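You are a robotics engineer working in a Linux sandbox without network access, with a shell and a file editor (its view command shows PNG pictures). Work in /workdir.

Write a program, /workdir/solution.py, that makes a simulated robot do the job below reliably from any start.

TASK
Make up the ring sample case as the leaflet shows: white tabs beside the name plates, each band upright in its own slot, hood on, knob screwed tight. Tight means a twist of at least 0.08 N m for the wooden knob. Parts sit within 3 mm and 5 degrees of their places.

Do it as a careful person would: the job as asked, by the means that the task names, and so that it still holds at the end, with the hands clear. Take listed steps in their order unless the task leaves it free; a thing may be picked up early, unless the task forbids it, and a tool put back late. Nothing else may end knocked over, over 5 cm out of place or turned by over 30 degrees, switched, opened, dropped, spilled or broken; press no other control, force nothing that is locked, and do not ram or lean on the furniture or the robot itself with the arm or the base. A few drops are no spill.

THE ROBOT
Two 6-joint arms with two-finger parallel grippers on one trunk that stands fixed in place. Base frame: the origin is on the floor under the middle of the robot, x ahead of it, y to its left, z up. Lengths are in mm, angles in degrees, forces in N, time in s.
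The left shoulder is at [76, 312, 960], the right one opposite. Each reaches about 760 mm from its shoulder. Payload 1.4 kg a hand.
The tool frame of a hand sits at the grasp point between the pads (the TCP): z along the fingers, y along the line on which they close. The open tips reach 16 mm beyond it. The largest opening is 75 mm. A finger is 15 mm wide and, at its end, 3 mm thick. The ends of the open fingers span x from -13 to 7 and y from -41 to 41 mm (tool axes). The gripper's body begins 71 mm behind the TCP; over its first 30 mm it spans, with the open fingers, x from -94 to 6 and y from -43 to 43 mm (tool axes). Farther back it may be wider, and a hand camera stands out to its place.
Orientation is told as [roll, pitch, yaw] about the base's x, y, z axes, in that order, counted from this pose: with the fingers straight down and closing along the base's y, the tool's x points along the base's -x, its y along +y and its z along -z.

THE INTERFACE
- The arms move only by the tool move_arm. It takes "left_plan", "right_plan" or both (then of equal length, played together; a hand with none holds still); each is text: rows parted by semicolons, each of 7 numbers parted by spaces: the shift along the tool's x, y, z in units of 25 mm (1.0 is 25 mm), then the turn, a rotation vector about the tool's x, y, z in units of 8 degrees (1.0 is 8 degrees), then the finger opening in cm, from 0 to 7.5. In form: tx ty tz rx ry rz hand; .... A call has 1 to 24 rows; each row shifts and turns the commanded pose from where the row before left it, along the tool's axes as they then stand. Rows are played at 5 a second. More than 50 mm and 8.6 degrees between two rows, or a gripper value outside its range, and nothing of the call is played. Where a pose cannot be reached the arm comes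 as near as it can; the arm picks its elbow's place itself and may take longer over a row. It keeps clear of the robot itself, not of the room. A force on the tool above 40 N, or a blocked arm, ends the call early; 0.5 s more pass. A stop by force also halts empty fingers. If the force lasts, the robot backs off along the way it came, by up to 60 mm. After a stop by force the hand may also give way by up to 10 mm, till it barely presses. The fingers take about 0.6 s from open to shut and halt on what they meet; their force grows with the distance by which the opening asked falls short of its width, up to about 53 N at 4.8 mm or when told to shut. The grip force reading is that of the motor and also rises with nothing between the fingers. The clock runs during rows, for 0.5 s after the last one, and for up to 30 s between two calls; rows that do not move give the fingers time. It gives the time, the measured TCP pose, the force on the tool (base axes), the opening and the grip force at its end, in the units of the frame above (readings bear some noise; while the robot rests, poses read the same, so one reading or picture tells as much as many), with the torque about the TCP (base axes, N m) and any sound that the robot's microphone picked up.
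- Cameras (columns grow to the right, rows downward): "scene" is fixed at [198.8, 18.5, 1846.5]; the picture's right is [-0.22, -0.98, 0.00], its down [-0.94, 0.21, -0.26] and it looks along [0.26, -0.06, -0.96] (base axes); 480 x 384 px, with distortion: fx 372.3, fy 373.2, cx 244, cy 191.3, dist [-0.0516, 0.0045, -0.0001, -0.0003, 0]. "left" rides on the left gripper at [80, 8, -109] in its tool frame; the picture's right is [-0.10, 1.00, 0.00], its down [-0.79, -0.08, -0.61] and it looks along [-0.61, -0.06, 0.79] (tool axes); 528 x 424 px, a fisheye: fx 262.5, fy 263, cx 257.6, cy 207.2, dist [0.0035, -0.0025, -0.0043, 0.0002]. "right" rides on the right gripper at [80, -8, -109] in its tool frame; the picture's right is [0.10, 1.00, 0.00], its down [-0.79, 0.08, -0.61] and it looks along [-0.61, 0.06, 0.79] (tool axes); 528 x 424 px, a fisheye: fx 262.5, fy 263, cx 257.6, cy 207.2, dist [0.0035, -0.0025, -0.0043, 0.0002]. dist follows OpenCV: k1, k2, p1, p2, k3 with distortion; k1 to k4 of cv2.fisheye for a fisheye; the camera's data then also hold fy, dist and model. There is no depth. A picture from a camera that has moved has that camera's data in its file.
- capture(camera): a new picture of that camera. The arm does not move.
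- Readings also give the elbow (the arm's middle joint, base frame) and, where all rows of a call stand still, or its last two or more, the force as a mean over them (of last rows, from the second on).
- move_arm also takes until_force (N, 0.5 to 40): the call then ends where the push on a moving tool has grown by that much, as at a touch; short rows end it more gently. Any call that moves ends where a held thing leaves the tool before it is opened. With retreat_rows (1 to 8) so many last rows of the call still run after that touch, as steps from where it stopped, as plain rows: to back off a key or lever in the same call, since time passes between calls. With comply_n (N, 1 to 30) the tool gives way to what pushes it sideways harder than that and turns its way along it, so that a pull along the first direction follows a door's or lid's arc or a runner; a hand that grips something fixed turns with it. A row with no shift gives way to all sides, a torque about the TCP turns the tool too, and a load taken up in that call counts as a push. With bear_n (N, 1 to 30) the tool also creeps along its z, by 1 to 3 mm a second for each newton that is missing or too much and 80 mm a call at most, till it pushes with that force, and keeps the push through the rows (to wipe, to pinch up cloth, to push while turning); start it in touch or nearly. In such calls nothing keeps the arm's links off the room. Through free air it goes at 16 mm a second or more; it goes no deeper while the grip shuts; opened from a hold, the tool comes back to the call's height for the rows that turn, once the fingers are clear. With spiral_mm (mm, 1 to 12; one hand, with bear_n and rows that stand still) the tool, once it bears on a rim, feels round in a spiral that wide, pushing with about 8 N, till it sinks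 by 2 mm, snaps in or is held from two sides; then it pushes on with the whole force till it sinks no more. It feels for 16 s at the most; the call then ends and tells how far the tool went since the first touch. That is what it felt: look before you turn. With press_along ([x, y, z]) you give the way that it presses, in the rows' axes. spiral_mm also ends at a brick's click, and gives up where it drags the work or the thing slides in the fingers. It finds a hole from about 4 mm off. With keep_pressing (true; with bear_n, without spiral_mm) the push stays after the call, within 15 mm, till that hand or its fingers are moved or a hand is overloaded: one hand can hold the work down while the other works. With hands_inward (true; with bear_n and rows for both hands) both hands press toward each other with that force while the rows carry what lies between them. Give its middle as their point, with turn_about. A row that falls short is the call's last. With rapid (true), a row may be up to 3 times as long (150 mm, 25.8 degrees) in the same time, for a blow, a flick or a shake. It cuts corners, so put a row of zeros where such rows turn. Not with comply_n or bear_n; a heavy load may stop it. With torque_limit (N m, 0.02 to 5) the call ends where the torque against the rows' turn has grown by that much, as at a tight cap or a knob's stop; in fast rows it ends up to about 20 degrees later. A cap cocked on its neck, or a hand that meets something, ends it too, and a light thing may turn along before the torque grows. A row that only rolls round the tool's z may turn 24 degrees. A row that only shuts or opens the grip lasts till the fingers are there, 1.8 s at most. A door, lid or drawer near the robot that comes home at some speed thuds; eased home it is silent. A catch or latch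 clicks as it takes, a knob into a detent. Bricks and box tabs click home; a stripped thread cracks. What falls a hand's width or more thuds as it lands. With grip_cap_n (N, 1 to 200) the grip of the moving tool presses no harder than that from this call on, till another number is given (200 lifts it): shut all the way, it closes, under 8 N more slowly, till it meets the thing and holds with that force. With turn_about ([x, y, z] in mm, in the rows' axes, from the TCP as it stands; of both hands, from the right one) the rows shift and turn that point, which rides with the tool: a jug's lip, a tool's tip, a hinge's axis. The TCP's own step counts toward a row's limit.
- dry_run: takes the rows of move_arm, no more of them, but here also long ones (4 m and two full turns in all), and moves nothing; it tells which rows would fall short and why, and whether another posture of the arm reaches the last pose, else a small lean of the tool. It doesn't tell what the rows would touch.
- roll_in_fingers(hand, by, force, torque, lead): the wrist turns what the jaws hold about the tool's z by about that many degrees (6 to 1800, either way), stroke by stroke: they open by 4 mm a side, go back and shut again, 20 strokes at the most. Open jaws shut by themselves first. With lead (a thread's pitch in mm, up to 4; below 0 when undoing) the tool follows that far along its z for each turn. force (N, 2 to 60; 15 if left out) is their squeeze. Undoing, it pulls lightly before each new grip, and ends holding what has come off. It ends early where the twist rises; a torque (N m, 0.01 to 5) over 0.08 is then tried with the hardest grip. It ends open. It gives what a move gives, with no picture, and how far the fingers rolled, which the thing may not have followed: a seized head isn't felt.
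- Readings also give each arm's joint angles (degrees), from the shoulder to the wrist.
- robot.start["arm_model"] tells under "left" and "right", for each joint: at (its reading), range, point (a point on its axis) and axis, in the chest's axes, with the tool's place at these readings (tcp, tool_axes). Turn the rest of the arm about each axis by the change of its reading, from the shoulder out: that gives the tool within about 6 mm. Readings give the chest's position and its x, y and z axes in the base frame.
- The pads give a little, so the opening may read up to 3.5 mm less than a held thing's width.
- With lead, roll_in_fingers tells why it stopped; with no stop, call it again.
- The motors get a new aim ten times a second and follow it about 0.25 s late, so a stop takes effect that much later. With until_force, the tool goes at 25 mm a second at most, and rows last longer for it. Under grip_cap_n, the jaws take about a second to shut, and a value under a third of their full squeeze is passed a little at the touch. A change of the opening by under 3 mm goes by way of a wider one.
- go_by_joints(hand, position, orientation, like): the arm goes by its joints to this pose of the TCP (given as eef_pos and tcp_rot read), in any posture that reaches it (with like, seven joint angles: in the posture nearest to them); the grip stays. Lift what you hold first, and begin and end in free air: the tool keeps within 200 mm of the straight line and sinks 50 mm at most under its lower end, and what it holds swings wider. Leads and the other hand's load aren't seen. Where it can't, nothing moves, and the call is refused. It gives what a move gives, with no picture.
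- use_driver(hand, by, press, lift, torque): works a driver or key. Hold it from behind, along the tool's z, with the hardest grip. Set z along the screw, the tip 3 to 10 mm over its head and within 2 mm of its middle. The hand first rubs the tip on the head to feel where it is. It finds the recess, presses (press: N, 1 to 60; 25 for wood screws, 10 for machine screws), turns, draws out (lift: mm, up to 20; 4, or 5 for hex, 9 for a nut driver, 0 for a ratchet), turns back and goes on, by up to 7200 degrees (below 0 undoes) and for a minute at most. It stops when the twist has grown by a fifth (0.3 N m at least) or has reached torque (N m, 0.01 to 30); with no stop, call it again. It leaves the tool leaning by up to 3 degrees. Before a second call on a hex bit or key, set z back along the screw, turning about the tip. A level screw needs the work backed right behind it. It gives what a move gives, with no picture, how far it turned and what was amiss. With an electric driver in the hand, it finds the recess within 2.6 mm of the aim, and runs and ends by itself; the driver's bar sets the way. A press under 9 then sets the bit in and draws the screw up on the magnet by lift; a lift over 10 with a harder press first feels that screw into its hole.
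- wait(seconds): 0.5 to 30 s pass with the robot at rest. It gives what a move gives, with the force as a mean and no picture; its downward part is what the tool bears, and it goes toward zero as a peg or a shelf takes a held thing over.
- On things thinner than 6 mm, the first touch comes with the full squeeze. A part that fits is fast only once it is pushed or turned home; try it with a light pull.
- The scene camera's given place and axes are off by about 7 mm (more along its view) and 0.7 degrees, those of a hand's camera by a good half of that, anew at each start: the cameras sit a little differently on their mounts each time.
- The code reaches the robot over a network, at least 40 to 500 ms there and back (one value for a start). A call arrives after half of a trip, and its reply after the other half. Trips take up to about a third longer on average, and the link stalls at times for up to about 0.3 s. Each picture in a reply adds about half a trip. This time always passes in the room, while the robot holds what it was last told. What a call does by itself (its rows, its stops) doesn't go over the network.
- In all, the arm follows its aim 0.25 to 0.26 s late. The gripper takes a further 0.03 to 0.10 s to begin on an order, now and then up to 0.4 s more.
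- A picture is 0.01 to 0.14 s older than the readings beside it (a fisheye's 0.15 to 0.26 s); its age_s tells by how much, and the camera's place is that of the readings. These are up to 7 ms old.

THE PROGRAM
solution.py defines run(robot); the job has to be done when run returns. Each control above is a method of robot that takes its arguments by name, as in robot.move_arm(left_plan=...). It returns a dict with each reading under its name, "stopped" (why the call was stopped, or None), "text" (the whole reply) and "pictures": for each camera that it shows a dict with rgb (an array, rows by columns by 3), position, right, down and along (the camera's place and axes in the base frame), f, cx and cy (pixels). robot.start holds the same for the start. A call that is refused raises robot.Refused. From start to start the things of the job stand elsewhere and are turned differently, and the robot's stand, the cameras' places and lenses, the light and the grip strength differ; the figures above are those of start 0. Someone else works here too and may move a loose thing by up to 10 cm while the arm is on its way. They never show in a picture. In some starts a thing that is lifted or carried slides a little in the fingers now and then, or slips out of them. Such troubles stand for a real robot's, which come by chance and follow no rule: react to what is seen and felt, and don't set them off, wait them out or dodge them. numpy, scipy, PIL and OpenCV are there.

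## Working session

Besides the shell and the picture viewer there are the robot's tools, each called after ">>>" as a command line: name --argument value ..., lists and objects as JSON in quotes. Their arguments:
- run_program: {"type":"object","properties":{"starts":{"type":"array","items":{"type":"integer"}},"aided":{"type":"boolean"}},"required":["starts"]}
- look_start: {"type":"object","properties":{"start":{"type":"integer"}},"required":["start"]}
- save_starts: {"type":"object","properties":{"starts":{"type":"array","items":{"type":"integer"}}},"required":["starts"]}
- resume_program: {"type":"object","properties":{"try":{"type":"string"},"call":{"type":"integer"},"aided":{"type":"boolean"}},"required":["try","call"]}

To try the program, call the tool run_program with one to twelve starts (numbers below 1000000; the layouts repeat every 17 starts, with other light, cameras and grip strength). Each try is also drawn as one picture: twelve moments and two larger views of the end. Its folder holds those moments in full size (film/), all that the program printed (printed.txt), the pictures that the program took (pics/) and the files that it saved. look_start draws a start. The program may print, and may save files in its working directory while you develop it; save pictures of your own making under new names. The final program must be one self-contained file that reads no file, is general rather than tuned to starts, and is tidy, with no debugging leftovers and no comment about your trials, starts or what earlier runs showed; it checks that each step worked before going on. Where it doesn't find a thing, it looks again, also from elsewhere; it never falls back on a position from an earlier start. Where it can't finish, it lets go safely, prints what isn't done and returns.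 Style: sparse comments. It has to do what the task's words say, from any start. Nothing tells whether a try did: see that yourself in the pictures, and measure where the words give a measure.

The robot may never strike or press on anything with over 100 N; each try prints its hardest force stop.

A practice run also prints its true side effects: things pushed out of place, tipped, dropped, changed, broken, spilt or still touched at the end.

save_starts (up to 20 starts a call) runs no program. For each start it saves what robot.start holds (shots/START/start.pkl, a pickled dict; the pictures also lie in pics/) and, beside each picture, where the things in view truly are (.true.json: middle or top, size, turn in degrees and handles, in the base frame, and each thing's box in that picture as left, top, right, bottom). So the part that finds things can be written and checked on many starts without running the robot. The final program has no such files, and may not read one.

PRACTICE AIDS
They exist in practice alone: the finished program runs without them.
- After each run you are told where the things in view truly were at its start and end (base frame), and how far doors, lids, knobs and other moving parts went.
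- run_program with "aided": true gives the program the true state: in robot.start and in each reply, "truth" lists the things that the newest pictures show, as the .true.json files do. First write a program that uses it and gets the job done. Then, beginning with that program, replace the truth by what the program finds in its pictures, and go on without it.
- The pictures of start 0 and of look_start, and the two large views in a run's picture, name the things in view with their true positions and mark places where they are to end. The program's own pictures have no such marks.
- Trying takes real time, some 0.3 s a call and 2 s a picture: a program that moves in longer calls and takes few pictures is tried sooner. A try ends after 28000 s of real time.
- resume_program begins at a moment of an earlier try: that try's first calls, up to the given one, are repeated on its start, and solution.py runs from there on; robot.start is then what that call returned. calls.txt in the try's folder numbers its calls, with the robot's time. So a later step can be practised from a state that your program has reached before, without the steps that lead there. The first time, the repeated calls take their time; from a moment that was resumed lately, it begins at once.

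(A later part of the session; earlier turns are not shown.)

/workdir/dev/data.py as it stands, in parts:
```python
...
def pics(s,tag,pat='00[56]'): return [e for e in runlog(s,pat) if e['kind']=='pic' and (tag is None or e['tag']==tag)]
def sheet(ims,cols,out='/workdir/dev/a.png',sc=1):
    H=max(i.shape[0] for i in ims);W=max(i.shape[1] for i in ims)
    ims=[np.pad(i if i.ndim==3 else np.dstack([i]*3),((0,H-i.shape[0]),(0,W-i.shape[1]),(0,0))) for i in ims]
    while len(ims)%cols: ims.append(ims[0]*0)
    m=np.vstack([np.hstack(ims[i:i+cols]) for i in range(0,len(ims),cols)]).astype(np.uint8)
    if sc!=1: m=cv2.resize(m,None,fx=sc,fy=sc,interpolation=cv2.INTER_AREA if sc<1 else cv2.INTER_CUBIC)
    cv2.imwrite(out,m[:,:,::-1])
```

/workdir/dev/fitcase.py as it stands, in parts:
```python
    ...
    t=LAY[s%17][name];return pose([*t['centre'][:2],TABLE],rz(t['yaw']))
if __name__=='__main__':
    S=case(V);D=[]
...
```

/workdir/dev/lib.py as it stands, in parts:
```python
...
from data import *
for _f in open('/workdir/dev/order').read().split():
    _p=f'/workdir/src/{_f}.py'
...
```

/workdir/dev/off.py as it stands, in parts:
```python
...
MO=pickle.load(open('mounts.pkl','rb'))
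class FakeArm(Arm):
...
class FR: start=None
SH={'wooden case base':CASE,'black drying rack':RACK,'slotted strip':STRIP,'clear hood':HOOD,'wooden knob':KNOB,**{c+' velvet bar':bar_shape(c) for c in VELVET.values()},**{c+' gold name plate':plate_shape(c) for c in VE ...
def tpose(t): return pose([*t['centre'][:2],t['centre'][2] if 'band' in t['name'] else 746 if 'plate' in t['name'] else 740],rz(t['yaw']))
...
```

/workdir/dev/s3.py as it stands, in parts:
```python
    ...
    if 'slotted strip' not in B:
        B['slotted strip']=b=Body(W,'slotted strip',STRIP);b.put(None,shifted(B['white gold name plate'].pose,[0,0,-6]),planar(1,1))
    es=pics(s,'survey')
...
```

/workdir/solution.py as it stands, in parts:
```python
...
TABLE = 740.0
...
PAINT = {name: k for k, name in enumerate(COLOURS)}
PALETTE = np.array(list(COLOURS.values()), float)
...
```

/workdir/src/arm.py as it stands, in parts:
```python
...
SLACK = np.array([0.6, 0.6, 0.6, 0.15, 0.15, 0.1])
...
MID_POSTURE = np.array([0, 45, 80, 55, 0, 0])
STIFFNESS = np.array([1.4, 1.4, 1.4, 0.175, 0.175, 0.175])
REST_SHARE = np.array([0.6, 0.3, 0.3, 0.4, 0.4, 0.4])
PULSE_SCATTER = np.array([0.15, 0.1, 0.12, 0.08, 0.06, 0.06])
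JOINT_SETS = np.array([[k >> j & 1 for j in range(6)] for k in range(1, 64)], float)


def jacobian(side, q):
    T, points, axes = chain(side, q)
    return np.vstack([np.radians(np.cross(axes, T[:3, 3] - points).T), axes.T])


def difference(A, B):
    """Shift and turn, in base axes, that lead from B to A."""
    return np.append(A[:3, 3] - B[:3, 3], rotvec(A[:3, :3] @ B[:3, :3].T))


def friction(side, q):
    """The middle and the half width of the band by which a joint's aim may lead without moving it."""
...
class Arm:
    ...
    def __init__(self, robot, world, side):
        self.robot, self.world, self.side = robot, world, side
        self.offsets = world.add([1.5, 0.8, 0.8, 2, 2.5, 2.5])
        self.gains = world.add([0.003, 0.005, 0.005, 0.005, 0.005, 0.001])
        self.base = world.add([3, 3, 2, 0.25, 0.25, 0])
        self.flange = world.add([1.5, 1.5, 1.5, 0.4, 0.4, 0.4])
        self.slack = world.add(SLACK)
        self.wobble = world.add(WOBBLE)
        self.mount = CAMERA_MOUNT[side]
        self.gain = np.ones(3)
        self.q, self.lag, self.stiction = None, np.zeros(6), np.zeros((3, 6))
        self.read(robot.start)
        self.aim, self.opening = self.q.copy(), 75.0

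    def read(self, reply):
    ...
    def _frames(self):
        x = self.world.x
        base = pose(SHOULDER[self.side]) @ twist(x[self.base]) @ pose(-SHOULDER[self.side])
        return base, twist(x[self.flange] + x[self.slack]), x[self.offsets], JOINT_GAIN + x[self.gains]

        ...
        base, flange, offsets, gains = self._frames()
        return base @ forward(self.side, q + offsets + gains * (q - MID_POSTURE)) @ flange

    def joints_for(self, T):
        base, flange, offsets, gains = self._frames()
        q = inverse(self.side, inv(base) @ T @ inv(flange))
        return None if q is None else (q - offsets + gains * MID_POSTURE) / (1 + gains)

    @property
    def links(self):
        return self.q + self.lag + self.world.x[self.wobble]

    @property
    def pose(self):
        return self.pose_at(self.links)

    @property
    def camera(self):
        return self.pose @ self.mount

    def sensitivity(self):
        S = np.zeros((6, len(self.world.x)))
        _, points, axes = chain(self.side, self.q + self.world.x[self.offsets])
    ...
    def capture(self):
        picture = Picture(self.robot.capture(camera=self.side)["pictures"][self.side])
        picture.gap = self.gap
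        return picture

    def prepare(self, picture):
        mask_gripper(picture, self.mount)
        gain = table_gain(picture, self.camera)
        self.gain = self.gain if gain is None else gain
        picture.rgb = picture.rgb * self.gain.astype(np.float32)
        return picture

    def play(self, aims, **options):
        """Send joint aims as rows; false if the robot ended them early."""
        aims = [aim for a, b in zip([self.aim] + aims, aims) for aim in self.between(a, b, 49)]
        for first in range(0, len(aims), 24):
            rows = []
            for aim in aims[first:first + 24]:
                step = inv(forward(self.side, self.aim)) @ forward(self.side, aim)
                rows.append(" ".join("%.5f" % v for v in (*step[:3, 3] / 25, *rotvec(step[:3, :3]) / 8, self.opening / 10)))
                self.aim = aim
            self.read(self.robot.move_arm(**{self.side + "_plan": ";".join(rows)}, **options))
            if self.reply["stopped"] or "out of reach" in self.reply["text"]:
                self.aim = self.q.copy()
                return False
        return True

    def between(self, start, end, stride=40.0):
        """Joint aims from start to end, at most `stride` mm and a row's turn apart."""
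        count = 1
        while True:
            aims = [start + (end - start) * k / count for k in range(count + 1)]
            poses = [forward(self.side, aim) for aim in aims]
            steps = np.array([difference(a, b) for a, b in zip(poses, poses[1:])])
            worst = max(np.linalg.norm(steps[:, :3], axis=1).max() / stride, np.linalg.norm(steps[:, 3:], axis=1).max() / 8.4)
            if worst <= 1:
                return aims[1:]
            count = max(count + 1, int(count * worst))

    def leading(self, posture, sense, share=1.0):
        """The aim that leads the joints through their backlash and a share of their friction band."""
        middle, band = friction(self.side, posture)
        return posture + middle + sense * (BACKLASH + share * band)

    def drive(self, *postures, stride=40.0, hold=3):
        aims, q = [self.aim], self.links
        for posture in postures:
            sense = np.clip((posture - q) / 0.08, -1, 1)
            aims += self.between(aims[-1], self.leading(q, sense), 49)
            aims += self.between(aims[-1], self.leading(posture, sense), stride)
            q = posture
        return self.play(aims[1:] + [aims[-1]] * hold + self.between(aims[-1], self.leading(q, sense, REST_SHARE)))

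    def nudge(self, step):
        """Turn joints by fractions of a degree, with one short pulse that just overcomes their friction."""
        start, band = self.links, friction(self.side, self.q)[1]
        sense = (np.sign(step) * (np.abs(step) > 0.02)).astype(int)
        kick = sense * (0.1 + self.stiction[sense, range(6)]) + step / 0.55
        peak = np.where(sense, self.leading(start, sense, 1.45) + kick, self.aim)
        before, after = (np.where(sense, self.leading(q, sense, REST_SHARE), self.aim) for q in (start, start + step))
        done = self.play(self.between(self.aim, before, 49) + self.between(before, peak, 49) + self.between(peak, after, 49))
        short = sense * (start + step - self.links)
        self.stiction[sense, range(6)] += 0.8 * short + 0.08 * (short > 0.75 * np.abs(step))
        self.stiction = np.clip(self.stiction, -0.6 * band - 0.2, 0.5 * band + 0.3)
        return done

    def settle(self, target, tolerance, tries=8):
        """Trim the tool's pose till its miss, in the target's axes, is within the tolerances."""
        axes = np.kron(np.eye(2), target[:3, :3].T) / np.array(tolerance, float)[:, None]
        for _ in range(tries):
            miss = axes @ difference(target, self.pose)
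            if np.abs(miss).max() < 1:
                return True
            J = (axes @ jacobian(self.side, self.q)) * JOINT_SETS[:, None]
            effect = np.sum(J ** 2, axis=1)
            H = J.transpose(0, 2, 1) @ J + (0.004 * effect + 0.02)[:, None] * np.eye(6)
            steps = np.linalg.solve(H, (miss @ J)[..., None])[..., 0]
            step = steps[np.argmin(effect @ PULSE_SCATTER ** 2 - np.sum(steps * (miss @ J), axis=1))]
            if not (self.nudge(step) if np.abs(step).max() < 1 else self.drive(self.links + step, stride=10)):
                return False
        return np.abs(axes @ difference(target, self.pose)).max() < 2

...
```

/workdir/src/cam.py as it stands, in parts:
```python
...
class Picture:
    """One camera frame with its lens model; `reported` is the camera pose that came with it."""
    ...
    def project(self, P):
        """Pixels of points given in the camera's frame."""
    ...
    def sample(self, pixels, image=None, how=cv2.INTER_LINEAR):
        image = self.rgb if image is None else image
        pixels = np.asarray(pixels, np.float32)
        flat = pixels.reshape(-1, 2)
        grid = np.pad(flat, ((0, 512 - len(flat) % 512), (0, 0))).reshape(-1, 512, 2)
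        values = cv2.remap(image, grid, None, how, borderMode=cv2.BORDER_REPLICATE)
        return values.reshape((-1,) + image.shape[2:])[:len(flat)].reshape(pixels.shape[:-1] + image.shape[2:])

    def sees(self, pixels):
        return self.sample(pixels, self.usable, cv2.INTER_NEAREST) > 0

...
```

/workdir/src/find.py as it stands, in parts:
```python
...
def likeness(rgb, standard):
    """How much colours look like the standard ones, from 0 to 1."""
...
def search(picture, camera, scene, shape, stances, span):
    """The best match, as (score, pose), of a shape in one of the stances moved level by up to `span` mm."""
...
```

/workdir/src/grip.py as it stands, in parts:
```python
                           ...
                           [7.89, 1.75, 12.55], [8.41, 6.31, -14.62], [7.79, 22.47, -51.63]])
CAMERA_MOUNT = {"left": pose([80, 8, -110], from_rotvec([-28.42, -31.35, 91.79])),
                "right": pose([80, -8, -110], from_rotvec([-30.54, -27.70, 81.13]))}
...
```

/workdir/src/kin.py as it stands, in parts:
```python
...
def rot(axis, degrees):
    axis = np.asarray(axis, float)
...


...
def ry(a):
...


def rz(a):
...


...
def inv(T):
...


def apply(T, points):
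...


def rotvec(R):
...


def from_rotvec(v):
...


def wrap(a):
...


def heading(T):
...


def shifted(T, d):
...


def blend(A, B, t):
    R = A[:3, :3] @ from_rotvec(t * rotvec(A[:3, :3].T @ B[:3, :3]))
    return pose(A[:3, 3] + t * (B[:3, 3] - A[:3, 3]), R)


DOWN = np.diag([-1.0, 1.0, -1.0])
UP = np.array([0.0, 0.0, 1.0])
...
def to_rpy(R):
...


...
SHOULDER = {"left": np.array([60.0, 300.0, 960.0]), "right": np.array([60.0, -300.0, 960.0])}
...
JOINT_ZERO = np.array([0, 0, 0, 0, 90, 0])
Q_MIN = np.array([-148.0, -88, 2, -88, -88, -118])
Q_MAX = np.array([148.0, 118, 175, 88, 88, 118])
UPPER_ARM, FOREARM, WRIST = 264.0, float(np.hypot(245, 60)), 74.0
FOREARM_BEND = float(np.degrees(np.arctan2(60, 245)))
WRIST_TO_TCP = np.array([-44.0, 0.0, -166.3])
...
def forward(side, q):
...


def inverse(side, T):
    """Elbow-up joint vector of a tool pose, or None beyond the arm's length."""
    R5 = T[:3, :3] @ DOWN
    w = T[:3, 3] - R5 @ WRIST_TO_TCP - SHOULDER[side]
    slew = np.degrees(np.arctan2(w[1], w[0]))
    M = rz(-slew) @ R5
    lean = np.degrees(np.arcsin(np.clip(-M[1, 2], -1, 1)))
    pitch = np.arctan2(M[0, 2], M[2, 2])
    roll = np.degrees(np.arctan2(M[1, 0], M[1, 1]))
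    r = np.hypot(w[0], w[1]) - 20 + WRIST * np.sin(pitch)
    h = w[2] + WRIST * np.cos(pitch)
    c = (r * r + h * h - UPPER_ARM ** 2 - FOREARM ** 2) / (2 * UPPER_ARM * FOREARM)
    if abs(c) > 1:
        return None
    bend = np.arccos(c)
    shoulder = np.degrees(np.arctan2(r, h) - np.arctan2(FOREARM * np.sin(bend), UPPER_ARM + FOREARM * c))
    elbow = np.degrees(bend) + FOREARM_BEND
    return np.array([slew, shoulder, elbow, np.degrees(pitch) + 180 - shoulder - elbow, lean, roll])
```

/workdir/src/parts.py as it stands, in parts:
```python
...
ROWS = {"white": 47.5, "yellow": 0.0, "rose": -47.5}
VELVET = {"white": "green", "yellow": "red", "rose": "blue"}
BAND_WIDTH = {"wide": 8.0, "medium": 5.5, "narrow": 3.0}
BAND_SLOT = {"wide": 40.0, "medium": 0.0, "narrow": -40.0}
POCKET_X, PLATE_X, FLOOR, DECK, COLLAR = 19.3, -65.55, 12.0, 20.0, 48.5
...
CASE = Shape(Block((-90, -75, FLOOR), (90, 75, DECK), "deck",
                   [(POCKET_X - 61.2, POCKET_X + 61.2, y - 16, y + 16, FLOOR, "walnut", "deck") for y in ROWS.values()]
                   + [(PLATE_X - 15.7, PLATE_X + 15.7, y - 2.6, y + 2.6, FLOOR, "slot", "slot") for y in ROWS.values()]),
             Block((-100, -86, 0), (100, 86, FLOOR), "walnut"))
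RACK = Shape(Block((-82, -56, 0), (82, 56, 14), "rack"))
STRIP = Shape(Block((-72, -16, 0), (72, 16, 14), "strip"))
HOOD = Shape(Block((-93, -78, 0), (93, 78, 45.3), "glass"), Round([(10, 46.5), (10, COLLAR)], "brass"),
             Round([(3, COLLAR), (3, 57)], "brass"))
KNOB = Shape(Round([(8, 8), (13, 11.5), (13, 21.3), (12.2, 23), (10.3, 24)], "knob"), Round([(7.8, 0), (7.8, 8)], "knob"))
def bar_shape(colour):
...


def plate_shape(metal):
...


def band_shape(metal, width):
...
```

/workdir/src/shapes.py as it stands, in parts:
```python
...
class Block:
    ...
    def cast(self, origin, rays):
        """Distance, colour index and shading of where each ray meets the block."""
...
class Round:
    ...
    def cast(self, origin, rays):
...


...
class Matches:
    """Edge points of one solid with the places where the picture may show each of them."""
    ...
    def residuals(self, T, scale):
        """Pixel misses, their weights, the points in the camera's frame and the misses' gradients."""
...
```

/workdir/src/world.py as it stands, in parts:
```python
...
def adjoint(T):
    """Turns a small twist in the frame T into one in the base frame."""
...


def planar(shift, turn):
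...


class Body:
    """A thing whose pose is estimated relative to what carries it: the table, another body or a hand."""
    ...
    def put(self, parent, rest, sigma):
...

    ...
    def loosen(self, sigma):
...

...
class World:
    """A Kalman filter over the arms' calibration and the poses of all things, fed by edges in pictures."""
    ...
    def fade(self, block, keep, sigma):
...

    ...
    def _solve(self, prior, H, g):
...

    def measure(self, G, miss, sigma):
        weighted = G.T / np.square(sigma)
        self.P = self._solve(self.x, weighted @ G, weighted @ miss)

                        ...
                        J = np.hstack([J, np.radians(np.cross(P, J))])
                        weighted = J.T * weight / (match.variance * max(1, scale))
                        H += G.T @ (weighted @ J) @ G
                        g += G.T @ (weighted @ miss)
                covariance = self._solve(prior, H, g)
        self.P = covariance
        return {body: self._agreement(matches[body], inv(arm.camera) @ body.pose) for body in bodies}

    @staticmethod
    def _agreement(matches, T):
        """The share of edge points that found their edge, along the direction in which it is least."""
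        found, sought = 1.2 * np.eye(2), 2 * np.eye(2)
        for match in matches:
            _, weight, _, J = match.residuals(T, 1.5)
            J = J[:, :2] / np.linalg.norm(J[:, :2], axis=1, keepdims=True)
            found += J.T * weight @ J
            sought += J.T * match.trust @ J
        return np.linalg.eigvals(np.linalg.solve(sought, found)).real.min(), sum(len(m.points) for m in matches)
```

```bash
cd /workdir && cp -r src dev/src_v2 && python - <<'E'
import re
def sub(f,a,b):
    s=open(f).read();assert a in s,(f,a);open(f,'w').write(s.replace(a,b))
def cut(f,a,b,new):
    s=open(f).read();i=s.index(a);j=s.index(b,i) if b else len(s);open(f,'w').write(s[:i]+new+s[j:])
cut('src/kin.py','def inverse(',None,'''def inverse(side, T):
    """Elbow-up joint vectors of tool poses, and about how many degrees of outward lean each lacks."""
    R5 = T[..., :3, :3] @ DOWN
    x, y, z = np.moveaxis(T[..., :3, 3] - R5 @ WRIST_TO_TCP - SHOULDER[side], -1, 0)
    slew = np.arctan2(y, x)
    c, s = np.cos(slew)[..., None], np.sin(slew)[..., None]
    ahead, across = c * R5[..., 0, :] + s * R5[..., 1, :], c * R5[..., 1, :] - s * R5[..., 0, :]
    pitch, roll = np.arctan2(ahead[..., 2], R5[..., 2, 2]), np.arctan2(across[..., 0], across[..., 1])
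    r, h = np.hypot(x, y) - 20 + WRIST * np.sin(pitch), z + WRIST * np.cos(pitch)
    bend = np.arccos(np.clip((r * r + h * h - UPPER_ARM ** 2 - FOREARM ** 2) / (2 * UPPER_ARM * FOREARM), -1, 0.99))
    shoulder = np.arctan2(r, h) - np.arctan2(FOREARM * np.sin(bend), UPPER_ARM + FOREARM * np.cos(bend))
    elbow = bend + np.radians(FOREARM_BEND)
    q = np.degrees(np.stack([slew, shoulder, elbow, pitch + np.pi - shoulder - elbow,
                             np.arcsin(np.clip(-across[..., 2], -1, 1)), roll], -1))
    return q, np.maximum((np.hypot(r, h) - STRETCH) / 4.4, (q[..., 3] - Q_MAX[3]) / 2)
''')
sub('src/kin.py','''Q_MIN = np.array([-148.0, -88, 2, -88, -88, -118])
Q_MAX = np.array([148.0, 118, 175, 88, 88, 118])
UPPER_ARM, FOREARM, WRIST = 264.0, float(np.hypot(245, 60)), 74.0''','''Q_MIN = np.array([-140.0, -80, 15, -85, -85, -116])
Q_MAX = np.array([140.0, 115, 170, 85, 85, 116])
UPPER_ARM, FOREARM, WRIST, STRETCH = 264.0, float(np.hypot(245, 60)), 74.0, 510.0''')
sub('src/kin.py','''def blend(A, B, t):
    R = A[:3, :3] @ from_rotvec(t * rotvec(A[:3, :3].T @ B[:3, :3]))
    return pose(A[:3, 3] + t * (B[:3, 3] - A[:3, 3]), R)
''','''def raised(T, height):
    return shifted(T, [0, 0, height])


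def about(point, R):
    return pose(point - R @ point, R)
''')
cut('src/world.py','    def measure(','    @staticmethod','''    def _offset(self, arm, body):
        """The gradient of the body's twist in the camera's frame."""
        return adjoint(inv(arm.camera)) @ (body.sensitivity() - arm.sensitivity())

    def _spread(self, arm, body):
        """The angle, in radians, by which the body's outline may be off as the camera sees it."""
        G, middle = self._offset(arm, body), apply(inv(arm.camera), body.middle)
        swing = np.cross(middle, G[:3].T + np.radians(np.cross(G[3:].T, middle))).T / (middle @ middle)
        G = np.vstack([swing, np.radians(G[3:]) * 0.7 * body.shape.radius / np.linalg.norm(middle)])
        return np.sqrt(np.linalg.eigvalsh(G @ self.P @ G.T)[-1])

    def sighted(self, arm, body, T):
        """Take in that the body appears at T; false if the uncertainty is too small to explain that."""
        point = apply(T, body.shape.middle)
        ray, S = point - arm.camera[:3, 3], body.sensitivity() - arm.sensitivity()
        shift = S[:3] + np.radians(np.cross(S[3:].T, point)).T
        G = np.vstack([shift[:2] - np.outer(ray[:2] / ray[2], shift[2]), S[5]])
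        miss = np.append((point - body.middle)[:2], rotvec(T[:3, :3] @ body.pose[:3, :3].T)[2])
        weight = np.linalg.inv(G @ self.P @ G.T + np.diag([16, 16, 25]))
        if miss @ weight @ miss > 14:
            return False
        gain = self.P @ G.T @ weight
        self.x, self.P = self.x + gain @ miss, self.P - gain @ G @ self.P
        return True

    def save(self):
        return self.x.copy(), self.P.copy(), [(body.parent, body.rest) for body in self.bodies]

    def restore(self, saved):
        self.x, self.P = saved[0].copy(), saved[1].copy()
        for body, (body.parent, body.rest) in zip(self.bodies, saved[2]):
            pass

    def fit(self, arm, picture, bodies):
        """Bring the bodies' edges onto the picture's; tells for each how well it fits, if enough of it shows."""
        prior = self.x.copy()
        widest = {body: np.clip(2.5 * picture.focal[0] * self._spread(arm, body) + 3, 5, 22) for body in bodies}
        for share in (1, 0.55, 0.3, 0) if max(widest.values()) > 10 else (1, 0.5, 0):
            camera = arm.camera
            scene = self.scene(camera)
            reach = {body: max(3, round(share * widest[body])) for body in bodies}
            matches = {body: [Matches(picture, solid, inv(camera) @ body.pose, scene, reach[body])
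                              for solid in body.shape.solids] for body in bodies}
            offsets = {body: self._offset(arm, body) for body in bodies}
            for tightness in (0.8, 0.55, 0.4, 0.3):
                H, g, camera = np.zeros_like(self.P), np.zeros_like(self.x), arm.camera
                for body in bodies:
                    T, G, scale = inv(camera) @ body.pose, offsets[body], tightness * reach[body]
                    for match in matches[body]:
                        miss, weight, P, J = match.residuals(T, scale)
                        J = np.hstack([J, np.radians(np.cross(P, J))])
                        weighted = J.T * weight / (match.variance * max(1, scale))
                        H += G.T @ (weighted @ J) @ G
                        g += G.T @ (weighted @ miss)
                covariance = self._solve(prior, H, g)
        self.P = covariance
        return {body: self._agreement(matches[body], inv(arm.camera) @ body.pose) for body in bodies
                if sum(len(match.points) for match in matches[body]) > 5 + 0.3 * body.shape.radius}

''')
sub('src/world.py',"        return np.linalg.eigvals(np.linalg.solve(sought, found)).real.min(), sum(len(m.points) for m in matches)","        return np.linalg.eigvals(np.linalg.solve(sought, found)).real.min()")
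sub('src/world.py','''        for body, (body.parent, body.rest) in zip(self.bodies, saved[2]):
            pass
''','''        for body, place in zip(self.bodies, saved[2]):
            body.parent, body.rest = place
''')
sub('src/world.py','''    @property
    def local(self):''','''    @property
    def carriers(self):
        """The body itself and the bodies under it, down to the one on the table."""
        return [self] + (self.parent.carriers if isinstance(self.parent, Body) else [])

    @property
    def local(self):''')
cut('src/arm.py','    def joints_for(','    @property','''    def solve(self, T):
        base, flange, offsets, gains = self._frames()
        q, lean = inverse(self.side, inv(base) @ T @ inv(flange))
        return (q - offsets + gains * MID_POSTURE) / (1 + gains), lean

    def within_reach(self, T, pivot=None):
        """The pose, leaned outward about the pivot or the fingertips as far as the arm's length demands."""
        pivot = apply(T, [0, 0, TIP]) if pivot is None else pivot
        axis, angle = np.cross(pivot - SHOULDER[self.side], UP), 0
        for _ in range(25):
            leaned = about(pivot, rot(axis, angle)) @ T
            last, angle = angle, np.clip(angle + 0.7 * self.solve(leaned)[1], 0, 55)
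            if abs(angle - last) < 0.01:
                break
        return leaned

    def joints_for(self, T):
        return np.clip(self.solve(self.within_reach(T))[0], Q_MIN, Q_MAX)

''')
cut('src/arm.py','    def play(','    def between','''    def play(self, aims, **options):
        """Send joint aims as rows; false if the robot ended them early."""
        aims = [aim for a, b in zip([self.aim] + aims, aims) for aim in self.between(a, b, 49)]
        for first in range(0, len(aims), 24):
            rows = []
            for aim in aims[first:first + 24]:
                step = inv(forward(self.side, self.aim)) @ forward(self.side, aim)
                rows.append(" ".join("%.5f" % v for v in (*step[:3, 3] / 25, *rotvec(step[:3, :3]) / 8, self.opening / 10)))
                self.aim = aim
            self.read(self.robot.move_arm(**{self.side + "_plan": ";".join(rows)}, **options))
            ended = self.reply["stopped"] or "out of reach" in self.reply["text"] or "bear_n" in options
            if ended:
                self.aim = self.q.copy()
            if self.held and self.gap < 0.4 * self.held_width:
                raise Mishap("the %s slipped out of the fingers" % self.held.name)
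            if ended:
                return False
        return True

    def resync(self):
        """Rows are relative and the robot's aim creeps away from ours; this sets it anew."""
        T = forward(self.side, self.aim)
        try:
            self.read(self.robot.go_by_joints(hand=self.side, position=T[:3, 3].tolist(), like=self.reply[self.side + "_joint angles"],
                                              orientation=to_rpy(T[:3, :3]).tolist()))
        except self.robot.Refused:
            pass

''')
cut('src/arm.py','    def drive(','    def nudge','''    def drive(self, postures, stride=40.0, push=0.0, **options):
        """Go through the postures, bearing down with `push` N more than the arm's own weight needs."""
        aims, q = [], self.links
        for posture in postures:
            sense = np.clip((posture - q) / 0.08, -1, 1)
            bearing = -push * np.degrees(jacobian(self.side, posture)[2]) / 1000 / STIFFNESS
            start = self.leading(q, sense)
            aims += ([] if aims else [start]) + self.between(start, self.leading(posture, sense) + bearing, stride)
            q = posture
        aims[1:-1] = [aim + WRIST_DELAY * (following - aim) for aim, following in zip(aims[1:], aims[2:])]
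        return self.play(aims + aims[-1:] * 3 + ([] if push else [self.leading(q, sense, REST_SHARE)]), **options)

    def glide(self, target, step=8.0, **options):
        """Go straight to a pose nearby."""
        start, move = self.pose, difference(self.within_reach(target), self.pose)
        count = int(max(np.linalg.norm(move[:3]) / step, np.linalg.norm(move[3:]) / 5)) + 1
        poses = [pose(start[:3, 3] + t * move[:3], from_rotvec(t * move[3:]) @ start[:3, :3])
                 for t in np.arange(1, count + 1) / count]
        return self.drive([self.joints_for(T) for T in poses], **options)

    def relax(self):
        self.play([self.q + friction(self.side, self.q)[0]])

''')
sub('src/arm.py',"done = self.play(self.between(self.aim, before, 49) + self.between(before, peak, 49) + self.between(peak, after, 49))","done = self.play([before, peak, after])")
sub('src/arm.py',"self.drive(self.links + step, stride=10)","self.drive([self.links + step], stride=10)")
sub('src/arm.py','''        axes = np.kron(np.eye(2), target''','''        target = self.within_reach(target)
        axes = np.kron(np.eye(2), target''')
sub('src/arm.py',"self.aim, self.opening = self.q.copy(), 75.0","self.aim, self.opening = self.q.copy(), 75.0\n        self.held, self.held_width = None, 0.0")
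sub('src/arm.py',"JOINT_SETS =","WRIST_DELAY = np.array([0, 0, 0, 0.6, 0.6, 0.6])\nJOINT_SETS =")
sub('src/arm.py',"def jacobian(",'''class Mishap(Exception):
    """A step went wrong in a way that another try may put right."""


def jacobian(''')
sub('src/grip.py',"CAMERA_MOUNT = ","TIP = 16.8\nCAMERA_MOUNT = ")
open('dev/ed.py','w').write('''def sub(f,a,b):
    f='/workdir/'+f;s=open(f).read();assert a in s,(f,a);open(f,'w').write(s.replace(a,b))
def cut(f,a,b,new):
    f='/workdir/'+f;s=open(f).read();i=s.index(a);j=s.index(b,i) if b else len(s);open(f,'w').write(s[:i]+new+s[j:])
''')
E
cat >> src/parts.py <<'E'


class Kind:
    """How one kind of part is handled.

    grips: (tool pose in the part, width, cost); twins: the turns that leave the part as it is;
    rim: how deep it enters its seat; lean: the tilt that it bears on the way in; force: the squeeze.
    """

    def __init__(self, grips, twins, rim, lean, force):
        self.grips, self.widths, self.costs = (np.array(column) for column in zip(*grips))
        self.twins = np.array([pose(R=R) for R in twins])
        self.rim, self.lean, self.force = rim, lean, force


def grips(point, beyond, width, frames, pitches, cost=0.0):
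    """Grips whose tips pass the point by about `beyond`, closing along the y of one of the frames."""
    return [(pose(point, frame @ ry(pitch) @ DOWN) @ pose([-0.5, 0, beyond - short - TIP]), width, cost + 3 * short)
            for frame in frames for pitch in pitches for short in (0, 2, 4)]


ACROSS, LENGTHWISE = (rz(0), rz(180)), (rz(90), rz(270))
BAR_KIND = Kind([grip for x in (-40, -20, 0, 20, 40)
                 for grip in grips([x, 0, 10], 0, 30, ACROSS, range(-50, 41, 5), x * x / 50)], [rz(0)], 8, 4, 25)
PLATE_KIND = Kind(grips([0, 0, 14], 1, 4, ACROSS, range(-50, 41, 5))
                  + grips([0, 0, 14], 1, 30, LENGTHWISE, range(-50, 41, 5), 60), [rz(0)], 8, 10, 20)
HOOD_KIND = Kind(grips([0, 0, COLLAR], -0.7, 6, [rz(0)], range(-40, 21, 5)), ACROSS, 8, 2, 200)
KNOB_KIND = Kind(grips([0, 0, 16.5], 8, 26, [rz(0)], range(-50, 41, 5)), [rz(a) for a in range(0, 360, 10)], 8.5, 2, 14)


def band_kind(width):
    return Kind(grips([0, 0, 0], 0.5, width, [rz(0)], [0]) + grips([0, 0, 0], 1.5, 21, [rz(90)], range(-50, 41, 5), 80),
                [frame @ ry(a) for frame in ACROSS for a in range(0, 360, 6)], 9.5, 13, 15)
E
python - <<'E'
import sys;sys.path.insert(0,'/workdir/dev')
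from ed import *
sub('src/parts.py',"grips([0, 0, COLLAR], -0.7, 6, [rz(0)], range(-40, 21, 5))","grips([0, 0, COLLAR], -0.7, 6, [rz(a) for a in range(0, 360, 15)], range(-40, 21, 5))")
E
cat > src/bench.py <<'E'


# ------------------------------------------------------------------- bench

AGREES = 0.27
GROUND_STEP = 8.0
GROUND = np.stack(np.meshgrid(np.arange(120, 960, GROUND_STEP), np.arange(-640, 640, GROUND_STEP), TABLE, indexing="ij"), -1)[:, :, 0]


class Part(Body):
    """A body with a seat in another one."""

    def __init__(self, name, shape, kind, holder, seat):
        super().__init__(holder.world, name, shape)
        self.kind, self.holder, self.seat = kind, holder, seat


class Bench:
    """What is known of the things on the table, and the looks that keep it up to date."""

    def __init__(self):
        self.world = world = World()
        self.case, self.rack, self.strip = Body(world, "base", CASE), Body(world, "rack", RACK), Body(world, "strip", STRIP)
        self.bars = {metal: Part(VELVET[metal] + " bar", bar_shape(VELVET[metal]), BAR_KIND, self.case, pose([POCKET_X, y, FLOOR]))
                     for metal, y in ROWS.items()}
        self.plates = [Part(metal + " gold plate", plate_shape(metal), PLATE_KIND, self.case, pose([PLATE_X, y, FLOOR]))
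                       for metal, y in ROWS.items()]
        self.bands = [Part("%s %s gold band" % (size, metal), band_shape(metal, width), band_kind(width), self.bars[metal],
                           pose([BAND_SLOT[size], 0, 21], rz(90)))
                      for metal in ("rose", "yellow", "white") for size, width in BAND_WIDTH.items()]
        self.hood = Part("hood", HOOD, HOOD_KIND, self.case, pose([0, 0, FLOOR]))
        self.knob = Part("knob", KNOB, KNOB_KIND, self.hood, pose([0, 0, COLLAR]))
        self.large = [self.case, self.rack, *self.bars.values(), self.hood, self.strip, self.knob]
        self.bare, self.paper = np.zeros((2,) + GROUND.shape[:2], bool)

    def fit(self, arm, picture, bodies):
        """Fit the bodies, leaving out those that are not where they were thought to be; tells how each agrees."""
        verdict, bodies = {}, list(bodies)
        while bodies:
            saved = self.world.save()
            fits = self.world.fit(arm, picture, bodies)
            verdict.update(fits)
            worst = min(fits.values(), default=1)
            if worst >= AGREES:
                break
            self.world.restore(saved)
            bodies = [body for body in bodies if fits.get(body, 1) > min(AGREES, worst + 0.05)]
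        return verdict

    def look(self, arm, *focus):
        """Take a picture and update what it shows; gives the picture and the bodies that it confirms."""
        picture = arm.prepare(arm.capture())
        eye = arm.camera[:3, 3]
        centre, span = (eye + arm.pose[:3, 3]) / 2, 0.8 * (eye[2] - TABLE) + 30
        bodies = [body for body in self.large if body.known and body.parent in (None, self.case)
                  and np.linalg.norm((body.middle - centre)[:2]) < span + body.shape.radius]
        bodies = list(dict.fromkeys(bodies + [carrier for body in focus for carrier in body.carriers]))
        loose = [body for body in bodies if body.parent is None]
        for body in loose:
            body.loosen(planar(0.3, 0.15))
        verdict = self.fit(arm, picture, bodies)
        for body in loose:
            if verdict.get(body, 1) < AGREES and self.seek(arm, picture, body, body.middle, 130):
                verdict = self.fit(arm, picture, bodies)
        return picture, {body for body in verdict if verdict[body] >= AGREES}

    def seek(self, arm, picture, body, around, span):
        """Search the picture for a thing that stands on the table, and take it in if its edges fit there."""
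        world, camera = self.world, arm.camera
        lopsided = body is self.case or body in self.bars.values()
        first = heading(body.pose) if body.known else -90
        turns = [0] if body is self.knob else range(-90, 270 if lopsided else 90, 10)
        others = world.scene(camera, [other for other in world.bodies if body in other.carriers])
        score, T = search(picture, camera, others, body.shape, [pose([*around[:2], TABLE], rz(first + turn)) for turn in turns], span)
        if score < 0.2:
            return False
        before, trials = world.save(), []
        for stance in (T, T @ pose(R=rz(180)))[:1 + lopsided]:
            if not (body.known and world.sighted(arm, body, stance)) or np.linalg.norm(body.pose[:2, 3] - T[:2, 3]) > 4:
                body.put(None, stance, planar(8, 6))
            company = [other for other in self.large if other.known and other.parent is None and other is not body
                       and np.linalg.norm((other.middle - camera[:3, 3])[:2]) < camera[2, 3] - TABLE]
            trials.append((world.fit(arm, picture, [body] + company).get(body, 0), world.save()))
            world.restore(before)
        agreement, after = max(trials, key=lambda trial: trial[0])
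        self.last = score, [round(t[0], 2) for t in trials], T[:2, 3]
        if agreement < 0.35 or score + agreement < 0.8:
            return False
        world.restore(after)
        return True

    def scan(self, arm):
        """Look from high up for the things not yet found, and note where the table is bare."""
        picture, _ = self.look(arm)
        for body in self.large:
            if not body.known:
                self.seek(arm, picture, body, arm.pose[:3, 3] + [80, 0, 0], 380)
        P = apply(inv(arm.camera), GROUND)
        distance, pixels = np.linalg.norm(P, axis=2), picture.project(P)
        rgb, seen = picture.sample(pixels), picture.sees(pixels) & (distance < 640)
        covered = np.isfinite(cast(self.world.scene(arm.camera), (P / distance[..., None]).reshape(-1, 3), False)[0])
        self.bare |= seen & ((likeness(rgb, PALETTE[0]) > 0.4) | covered.reshape(seen.shape))
        self.paper |= seen & (likeness(rgb, PALETTE[PAINT["paper"]]) > 0.5)
E
echo kin cam grip shapes parts world arm find bench plan job > dev/order
cd dev; cat > s4.py <<'E'
from off import *
import sys
NM={'base':'wooden case base','rack':'black drying rack','strip':'slotted strip','hood':'clear hood','knob':'wooden knob',**{c+' bar':c+' velvet bar' for c in VELVET.values()}}
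V='-v' in sys.argv
ims=[]
def replay(s):
    L=dict(LAY[s%17])
    for e in pics(s,None):
        for t in e['truth'] or []: L.setdefault(t['name'],t)
    L.setdefault('slotted strip',L['white gold name plate'])
    b=Bench();A={h:FakeArm(FR,b.world,h) for h in SHOULDER}
    for h in A: A[h].mount=MO[h,s]
    sk=b.seek
    def seek(arm,p,body,*a):
        b.last=None;k=body.known;r=sk(arm,p,body,*a)
        if V and b.last: print('   seek',body.name,'known' if k else '',r,b.last,L.get(NM[body.name],{}).get('centre'))
        return r
    b.seek=seek
    es=pics(s,'survey')
    for i in (2,1,0,5,4,3):
        e=es[i];a=A[e['h']];a.q=e['q'];a.world.fade(a.slack,.5,SLACK*1.5)
        def cap(): p=Picture(e['pic']);p.gap=e['gap'];return p
        if V: print('pic',i)
        a.capture=cap;b.scan(a)
    o=[]
    for x in b.large:
        t=L.get(NM[x.name])
        if not x.known: o.append(x.name+':MISSING')
        elif t:
            d=np.linalg.norm(x.pose[:2,3]-t['centre'][:2]);dy=0 if x is b.knob else wrap(heading(x.pose)-t['yaw'])
            o.append('%.0f/%.0f'%(d,dy)+('<<'+x.name if d>15 or abs(dy)>8 else ''))
        else: o.append(str(x.pose[:2,3].round()))
    print(s,' '.join(o));ims.append(np.dstack([b.paper*255,b.bare*200,b.bare*0])[::-1,::-1]);return b,A,L
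if __name__=='__main__':
    for s in [int(v) for v in sys.argv[1:] if v!='-v']: replay(s)
    sheet(ims,3,sc=3)
E
export OMP_NUM_THREADS=1; time (python s4.py 17 18 19 20 21 22 23 24 > /tmp/a.txt &  python s4.py 25 26 27 28 29 30 31 32 33 >/tmp/b.txt; wait; cat /tmp/a.txt /tmp/b.txt)
```

```text
17 4/-1 7/-1 green bar:MISSING 9/-1 6/-1 3/-0 strip:MISSING knob:MISSING
18 10/0 9/1 12/1 7/1 8/1 11/1 strip:MISSING 130/0<<knob
19 28/-2<<base 35/-1<<rack 13/-1 14/-2 10/-1 25/-2<<hood 29/2<<strip knob:MISSING
20 4/-0 3/-1 3/0 3/-1 4/0 5/180<<hood 6/-0 72/0<<knob
21 20/-0<<base 20/-1<<rack 15/-1<<green bar 15/-1 28/-0<<blue bar 29/-177<<hood 421/-65<<strip 27/0<<knob
22 25/-2<<base 26/-2<<rack 22/-2<<green bar 27/-2<<red bar 31/-1<<blue bar [ 311. -211.] 263/61<<strip [386.  33.]
23 10/-0 12/-0 11/-1 10/-1 9/-1 8/-0 311/-106<<strip 191/0<<knob
24 5/0 3/0 4/0 red bar:MISSING 3/1 [ 277. -236.] 6/1 [463.  77.]
25 13/-1 9/-1 9/-1 6/-1 6/-1 24/-177<<hood 27/2<<strip 15/0
26 13/0 16/1<<rack 16/0<<green bar 14/1 14/1 13/1 16/1<<strip 17/0<<knob
27 13/-2 39/-4<<rack 15/-2<<green bar 40/-3<<red bar 18/-2<<blue bar 5/-2 strip:MISSING 279/0<<knob
28 9/-0 10/-0 10/0 11/0 11/-0 7/-0 7/0 12/0
29 2/-0 2/-0 3/0 2/-0 2/0 4/-1 311/107<<strip [454. -79.]
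30 5/-0 5/-1 4/-0 3/-1 6/-1 5/-1 6/-1 knob:MISSING
31 13/3 5/-0 4/-0 4/1 6/-1 9/0 306/-94<<strip 181/0<<knob
32 10/-0 8/-0 8/0 6/0 10/1 11/-0 12/-0 knob:MISSING
33 10/-1 14/-2 12/-1 12/-1 15/-1 7/-1 9/-1 221/0<<knob
real	1m10.271s
user	2m11.818s
sys	0m2.260s
```

```bash
cd /workdir/dev; export OMP_NUM_THREADS=1; python s4.py -v 22 31 27
```

```text
pic 2
   seek base  True (np.float64(0.548002861843984), [np.float64(0.85), np.float64(0.6)], array([352.21,   3.3 ])) [351.0, 24.0, 750.0]
   seek rack  True (np.float64(0.38799005775257867), [np.float64(0.59)], array([502.71, 222.54])) [497.0, 243.0, 747]
   seek green bar  True (np.float64(0.5354270489027377), [np.float64(0.79), np.float64(0.51)], array([396.25, 281.48])) [390.0, 296.0, 750.0]
   seek red bar  True (np.float64(0.5555006132345972), [np.float64(0.73), np.float64(0.6)], array([553.17, 354.  ])) [544.0, 377.0, 750.0]
   seek blue bar  True (np.float64(0.5183769532952249), [np.float64(0.72), np.float64(0.41)], array([299.24, 225.6 ])) [296.0, 236.0, 750.0]
   seek hood  True (np.float64(0.3891330009152943), [np.float64(0.51)], array([ 288.07, -248.02])) None
   seek strip  True (np.float64(0.2148957944860317), [np.float64(0.7)], array([394.2 ,  35.59])) [559.0, -160.0, 760.0]
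   seek knob  True (np.float64(0.5339306424390025), [np.float64(0.52)], array([390.81,  40.22])) None
pic 1
pic 0
pic 5
   seek blue bar known True (np.float64(0.35196509569852275), [np.float64(0.68), np.float64(0.52)], array([314.2 , 275.81])) [296.0, 236.0, 750.0]
   seek hood known True (np.float64(0.5502695414677096), [np.float64(0.8)], array([ 307.85, -206.72])) None
   seek strip known False (np.float64(0.4489709208816034), [np.float64(0.26)], array([414.44,  93.61])) [559.0, -160.0, 760.0]
pic 4
pic 3
   seek hood known True (np.float64(0.542435162433386), [np.float64(0.63)], array([ 312.72, -211.62])) None
22 25/-2<<base 26/-2<<rack 22/-2<<green bar 27/-2<<red bar 31/-1<<blue bar [ 311. -211.] 263/61<<strip [386.  33.]
pic 2
   seek base  True (np.float64(0.4541822472612861), [np.float64(0.85), np.float64(0.18)], array([407.92, -18.7 ])) [401.0, -3.0, 750.0]
   seek rack  True (np.float64(0.5326972825814947), [np.float64(0.51)], array([459.8 , 221.68])) [457.0, 234.0, 747]
   seek green bar  True (np.float64(0.5077261283454008), [np.float64(0.75), np.float64(0.46)], array([320.59, 229.31])) [317.0, 241.0, 750.0]
   seek blue bar  True (np.float64(0.4678241696345701), [np.float64(0.74), np.float64(0.39)], array([257.98,  53.4 ])) [258.0, 62.0, 750.0]
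   seek hood  True (np.float64(0.22699095861658292), [np.float64(0.68)], array([ 287.94, -318.38])) [293.0, -314.0, 768.0]
   seek strip  True (np.float64(0.24538546590416274), [np.float64(0.68)], array([431.42,  31.09])) [476.0, -262.0, 760.0]
   seek knob  False (np.float64(0.5100790821044835), [np.float64(0.22)], array([421.23,  31.49])) [468.0, -140.0, 752.0]
pic 1
   seek red bar  True (np.float64(0.3332159642634332), [np.float64(0.73), np.float64(0.52)], array([250.38, 340.03])) [249.0, 348.0, 750.0]
   seek knob  True (np.float64(0.3514693807002828), [np.float64(0.49)], array([429.11,  32.44])) [468.0, -140.0, 752.0]
pic 0
pic 5
pic 4
pic 3
   seek base known True (np.float64(0.2757898471403496), [np.float64(0.79), np.float64(0.63)], array([389.12,  -5.53])) [401.0, -3.0, 750.0]
31 13/3 5/-0 4/-0 4/1 6/-1 9/0 306/-94<<strip 181/0<<knob
pic 2
   seek base  True (np.float64(0.3374336035591005), [np.float64(0.74), np.float64(0.22)], array([420.12, -34.  ])) [408.0, -3.0, 750.0]
   seek rack  True (np.float64(0.4363090538172821), [np.float64(0.48)], array([542.4 , 243.97])) [551.0, 255.0, 747.0]
   seek green bar  True (np.float64(0.2959100410228086), [np.float64(0.75), np.float64(0.56)], array([564.77, -67.77])) [567.0, -65.0, 750.0]
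   seek red bar  True (np.float64(0.4787821855557906), [np.float64(0.83), np.float64(0.51)], array([331.49, 317.51])) [326.0, 300.0, 750.0]
   seek blue bar  True (np.float64(0.4179326862855017), [np.float64(0.77), np.float64(0.43)], array([358.57, 190.23])) [361.0, 175.0, 750.0]
   seek strip  False (np.float64(0.2608661230806519), [np.float64(0.48)], array([438.39,  41.38])) [610.0, -229.0, 760.0]
   seek knob  False (np.float64(0.3604045020633525), [0], array([416.81,  46.47])) [523.0, -214.0, 752.0]
pic 1
   seek base known True (np.float64(0.401468119888914), [np.float64(0.75), np.float64(0.25)], array([370.67,   5.71])) [408.0, -3.0, 750.0]
   seek rack known False (np.float64(0.26758907904660306), [np.float64(0.3)], array([521.32, 272.7 ])) [551.0, 255.0, 747.0]
   seek red bar known True (np.float64(0.508418649078783), [np.float64(0.78), np.float64(0.49)], array([309.81, 322.68])) [326.0, 300.0, 750.0]
   seek blue bar known True (np.float64(0.40034805460085987), [np.float64(0.71), np.float64(0.41)], array([338.  , 194.08])) [361.0, 175.0, 750.0]
   seek knob  True (np.float64(0.2325760751667492), [np.float64(0.64)], array([417.11,  39.71])) [523.0, -214.0, 752.0]
pic 0
   seek rack known True (np.float64(0.47560174102755404), [np.float64(0.39)], array([516.93, 260.62])) [551.0, 255.0, 747.0]
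   seek red bar known True (np.float64(0.4884068738040722), [np.float64(0.78), np.float64(0.44)], array([288.46, 312.98])) [326.0, 300.0, 750.0]
   seek blue bar known True (np.float64(0.2823703415237443), [np.float64(0.78), np.float64(0.51)], array([319.84, 184.92])) [361.0, 175.0, 750.0]
   seek strip  False (np.float64(0.22698419990042826), [0], array([502.64, 460.89])) [610.0, -229.0, 760.0]
pic 5
   seek base known True (np.float64(0.5771303972023075), [np.float64(0.86), np.float64(0.62)], array([426.83,  -7.97])) [408.0, -3.0, 750.0]
   seek green bar known True (np.float64(0.37255496319553233), [np.float64(0.92), np.float64(0.57)], array([583.72, -73.48])) [567.0, -65.0, 750.0]
   seek blue bar known True (np.float64(0.46565449320895724), [np.float64(0.91), np.float64(0.54)], array([378.11, 175.85])) [361.0, 175.0, 750.0]
   seek hood  True (np.float64(0.4942876965872592), [np.float64(0.78)], array([ 384.19, -284.39])) [380.0, -282.0, 768.0]
   seek strip  False (np.float64(0.2953670759659155), [np.float64(0.15)], array([450.5 , -10.95])) [610.0, -229.0, 760.0]
pic 4
   seek strip  False (np.float64(0.3010714975643303), [0], array([472.86,  47.56])) [610.0, -229.0, 760.0]
pic 3
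   seek strip  False (np.float64(0.37536099734078066), [0], array([394.86, -46.54])) [610.0, -229.0, 760.0]
27 13/-2 39/-4<<rack 15/-2<<green bar 40/-3<<red bar 18/-2<<blue bar 5/-2 strip:MISSING 279/0<<knob
```

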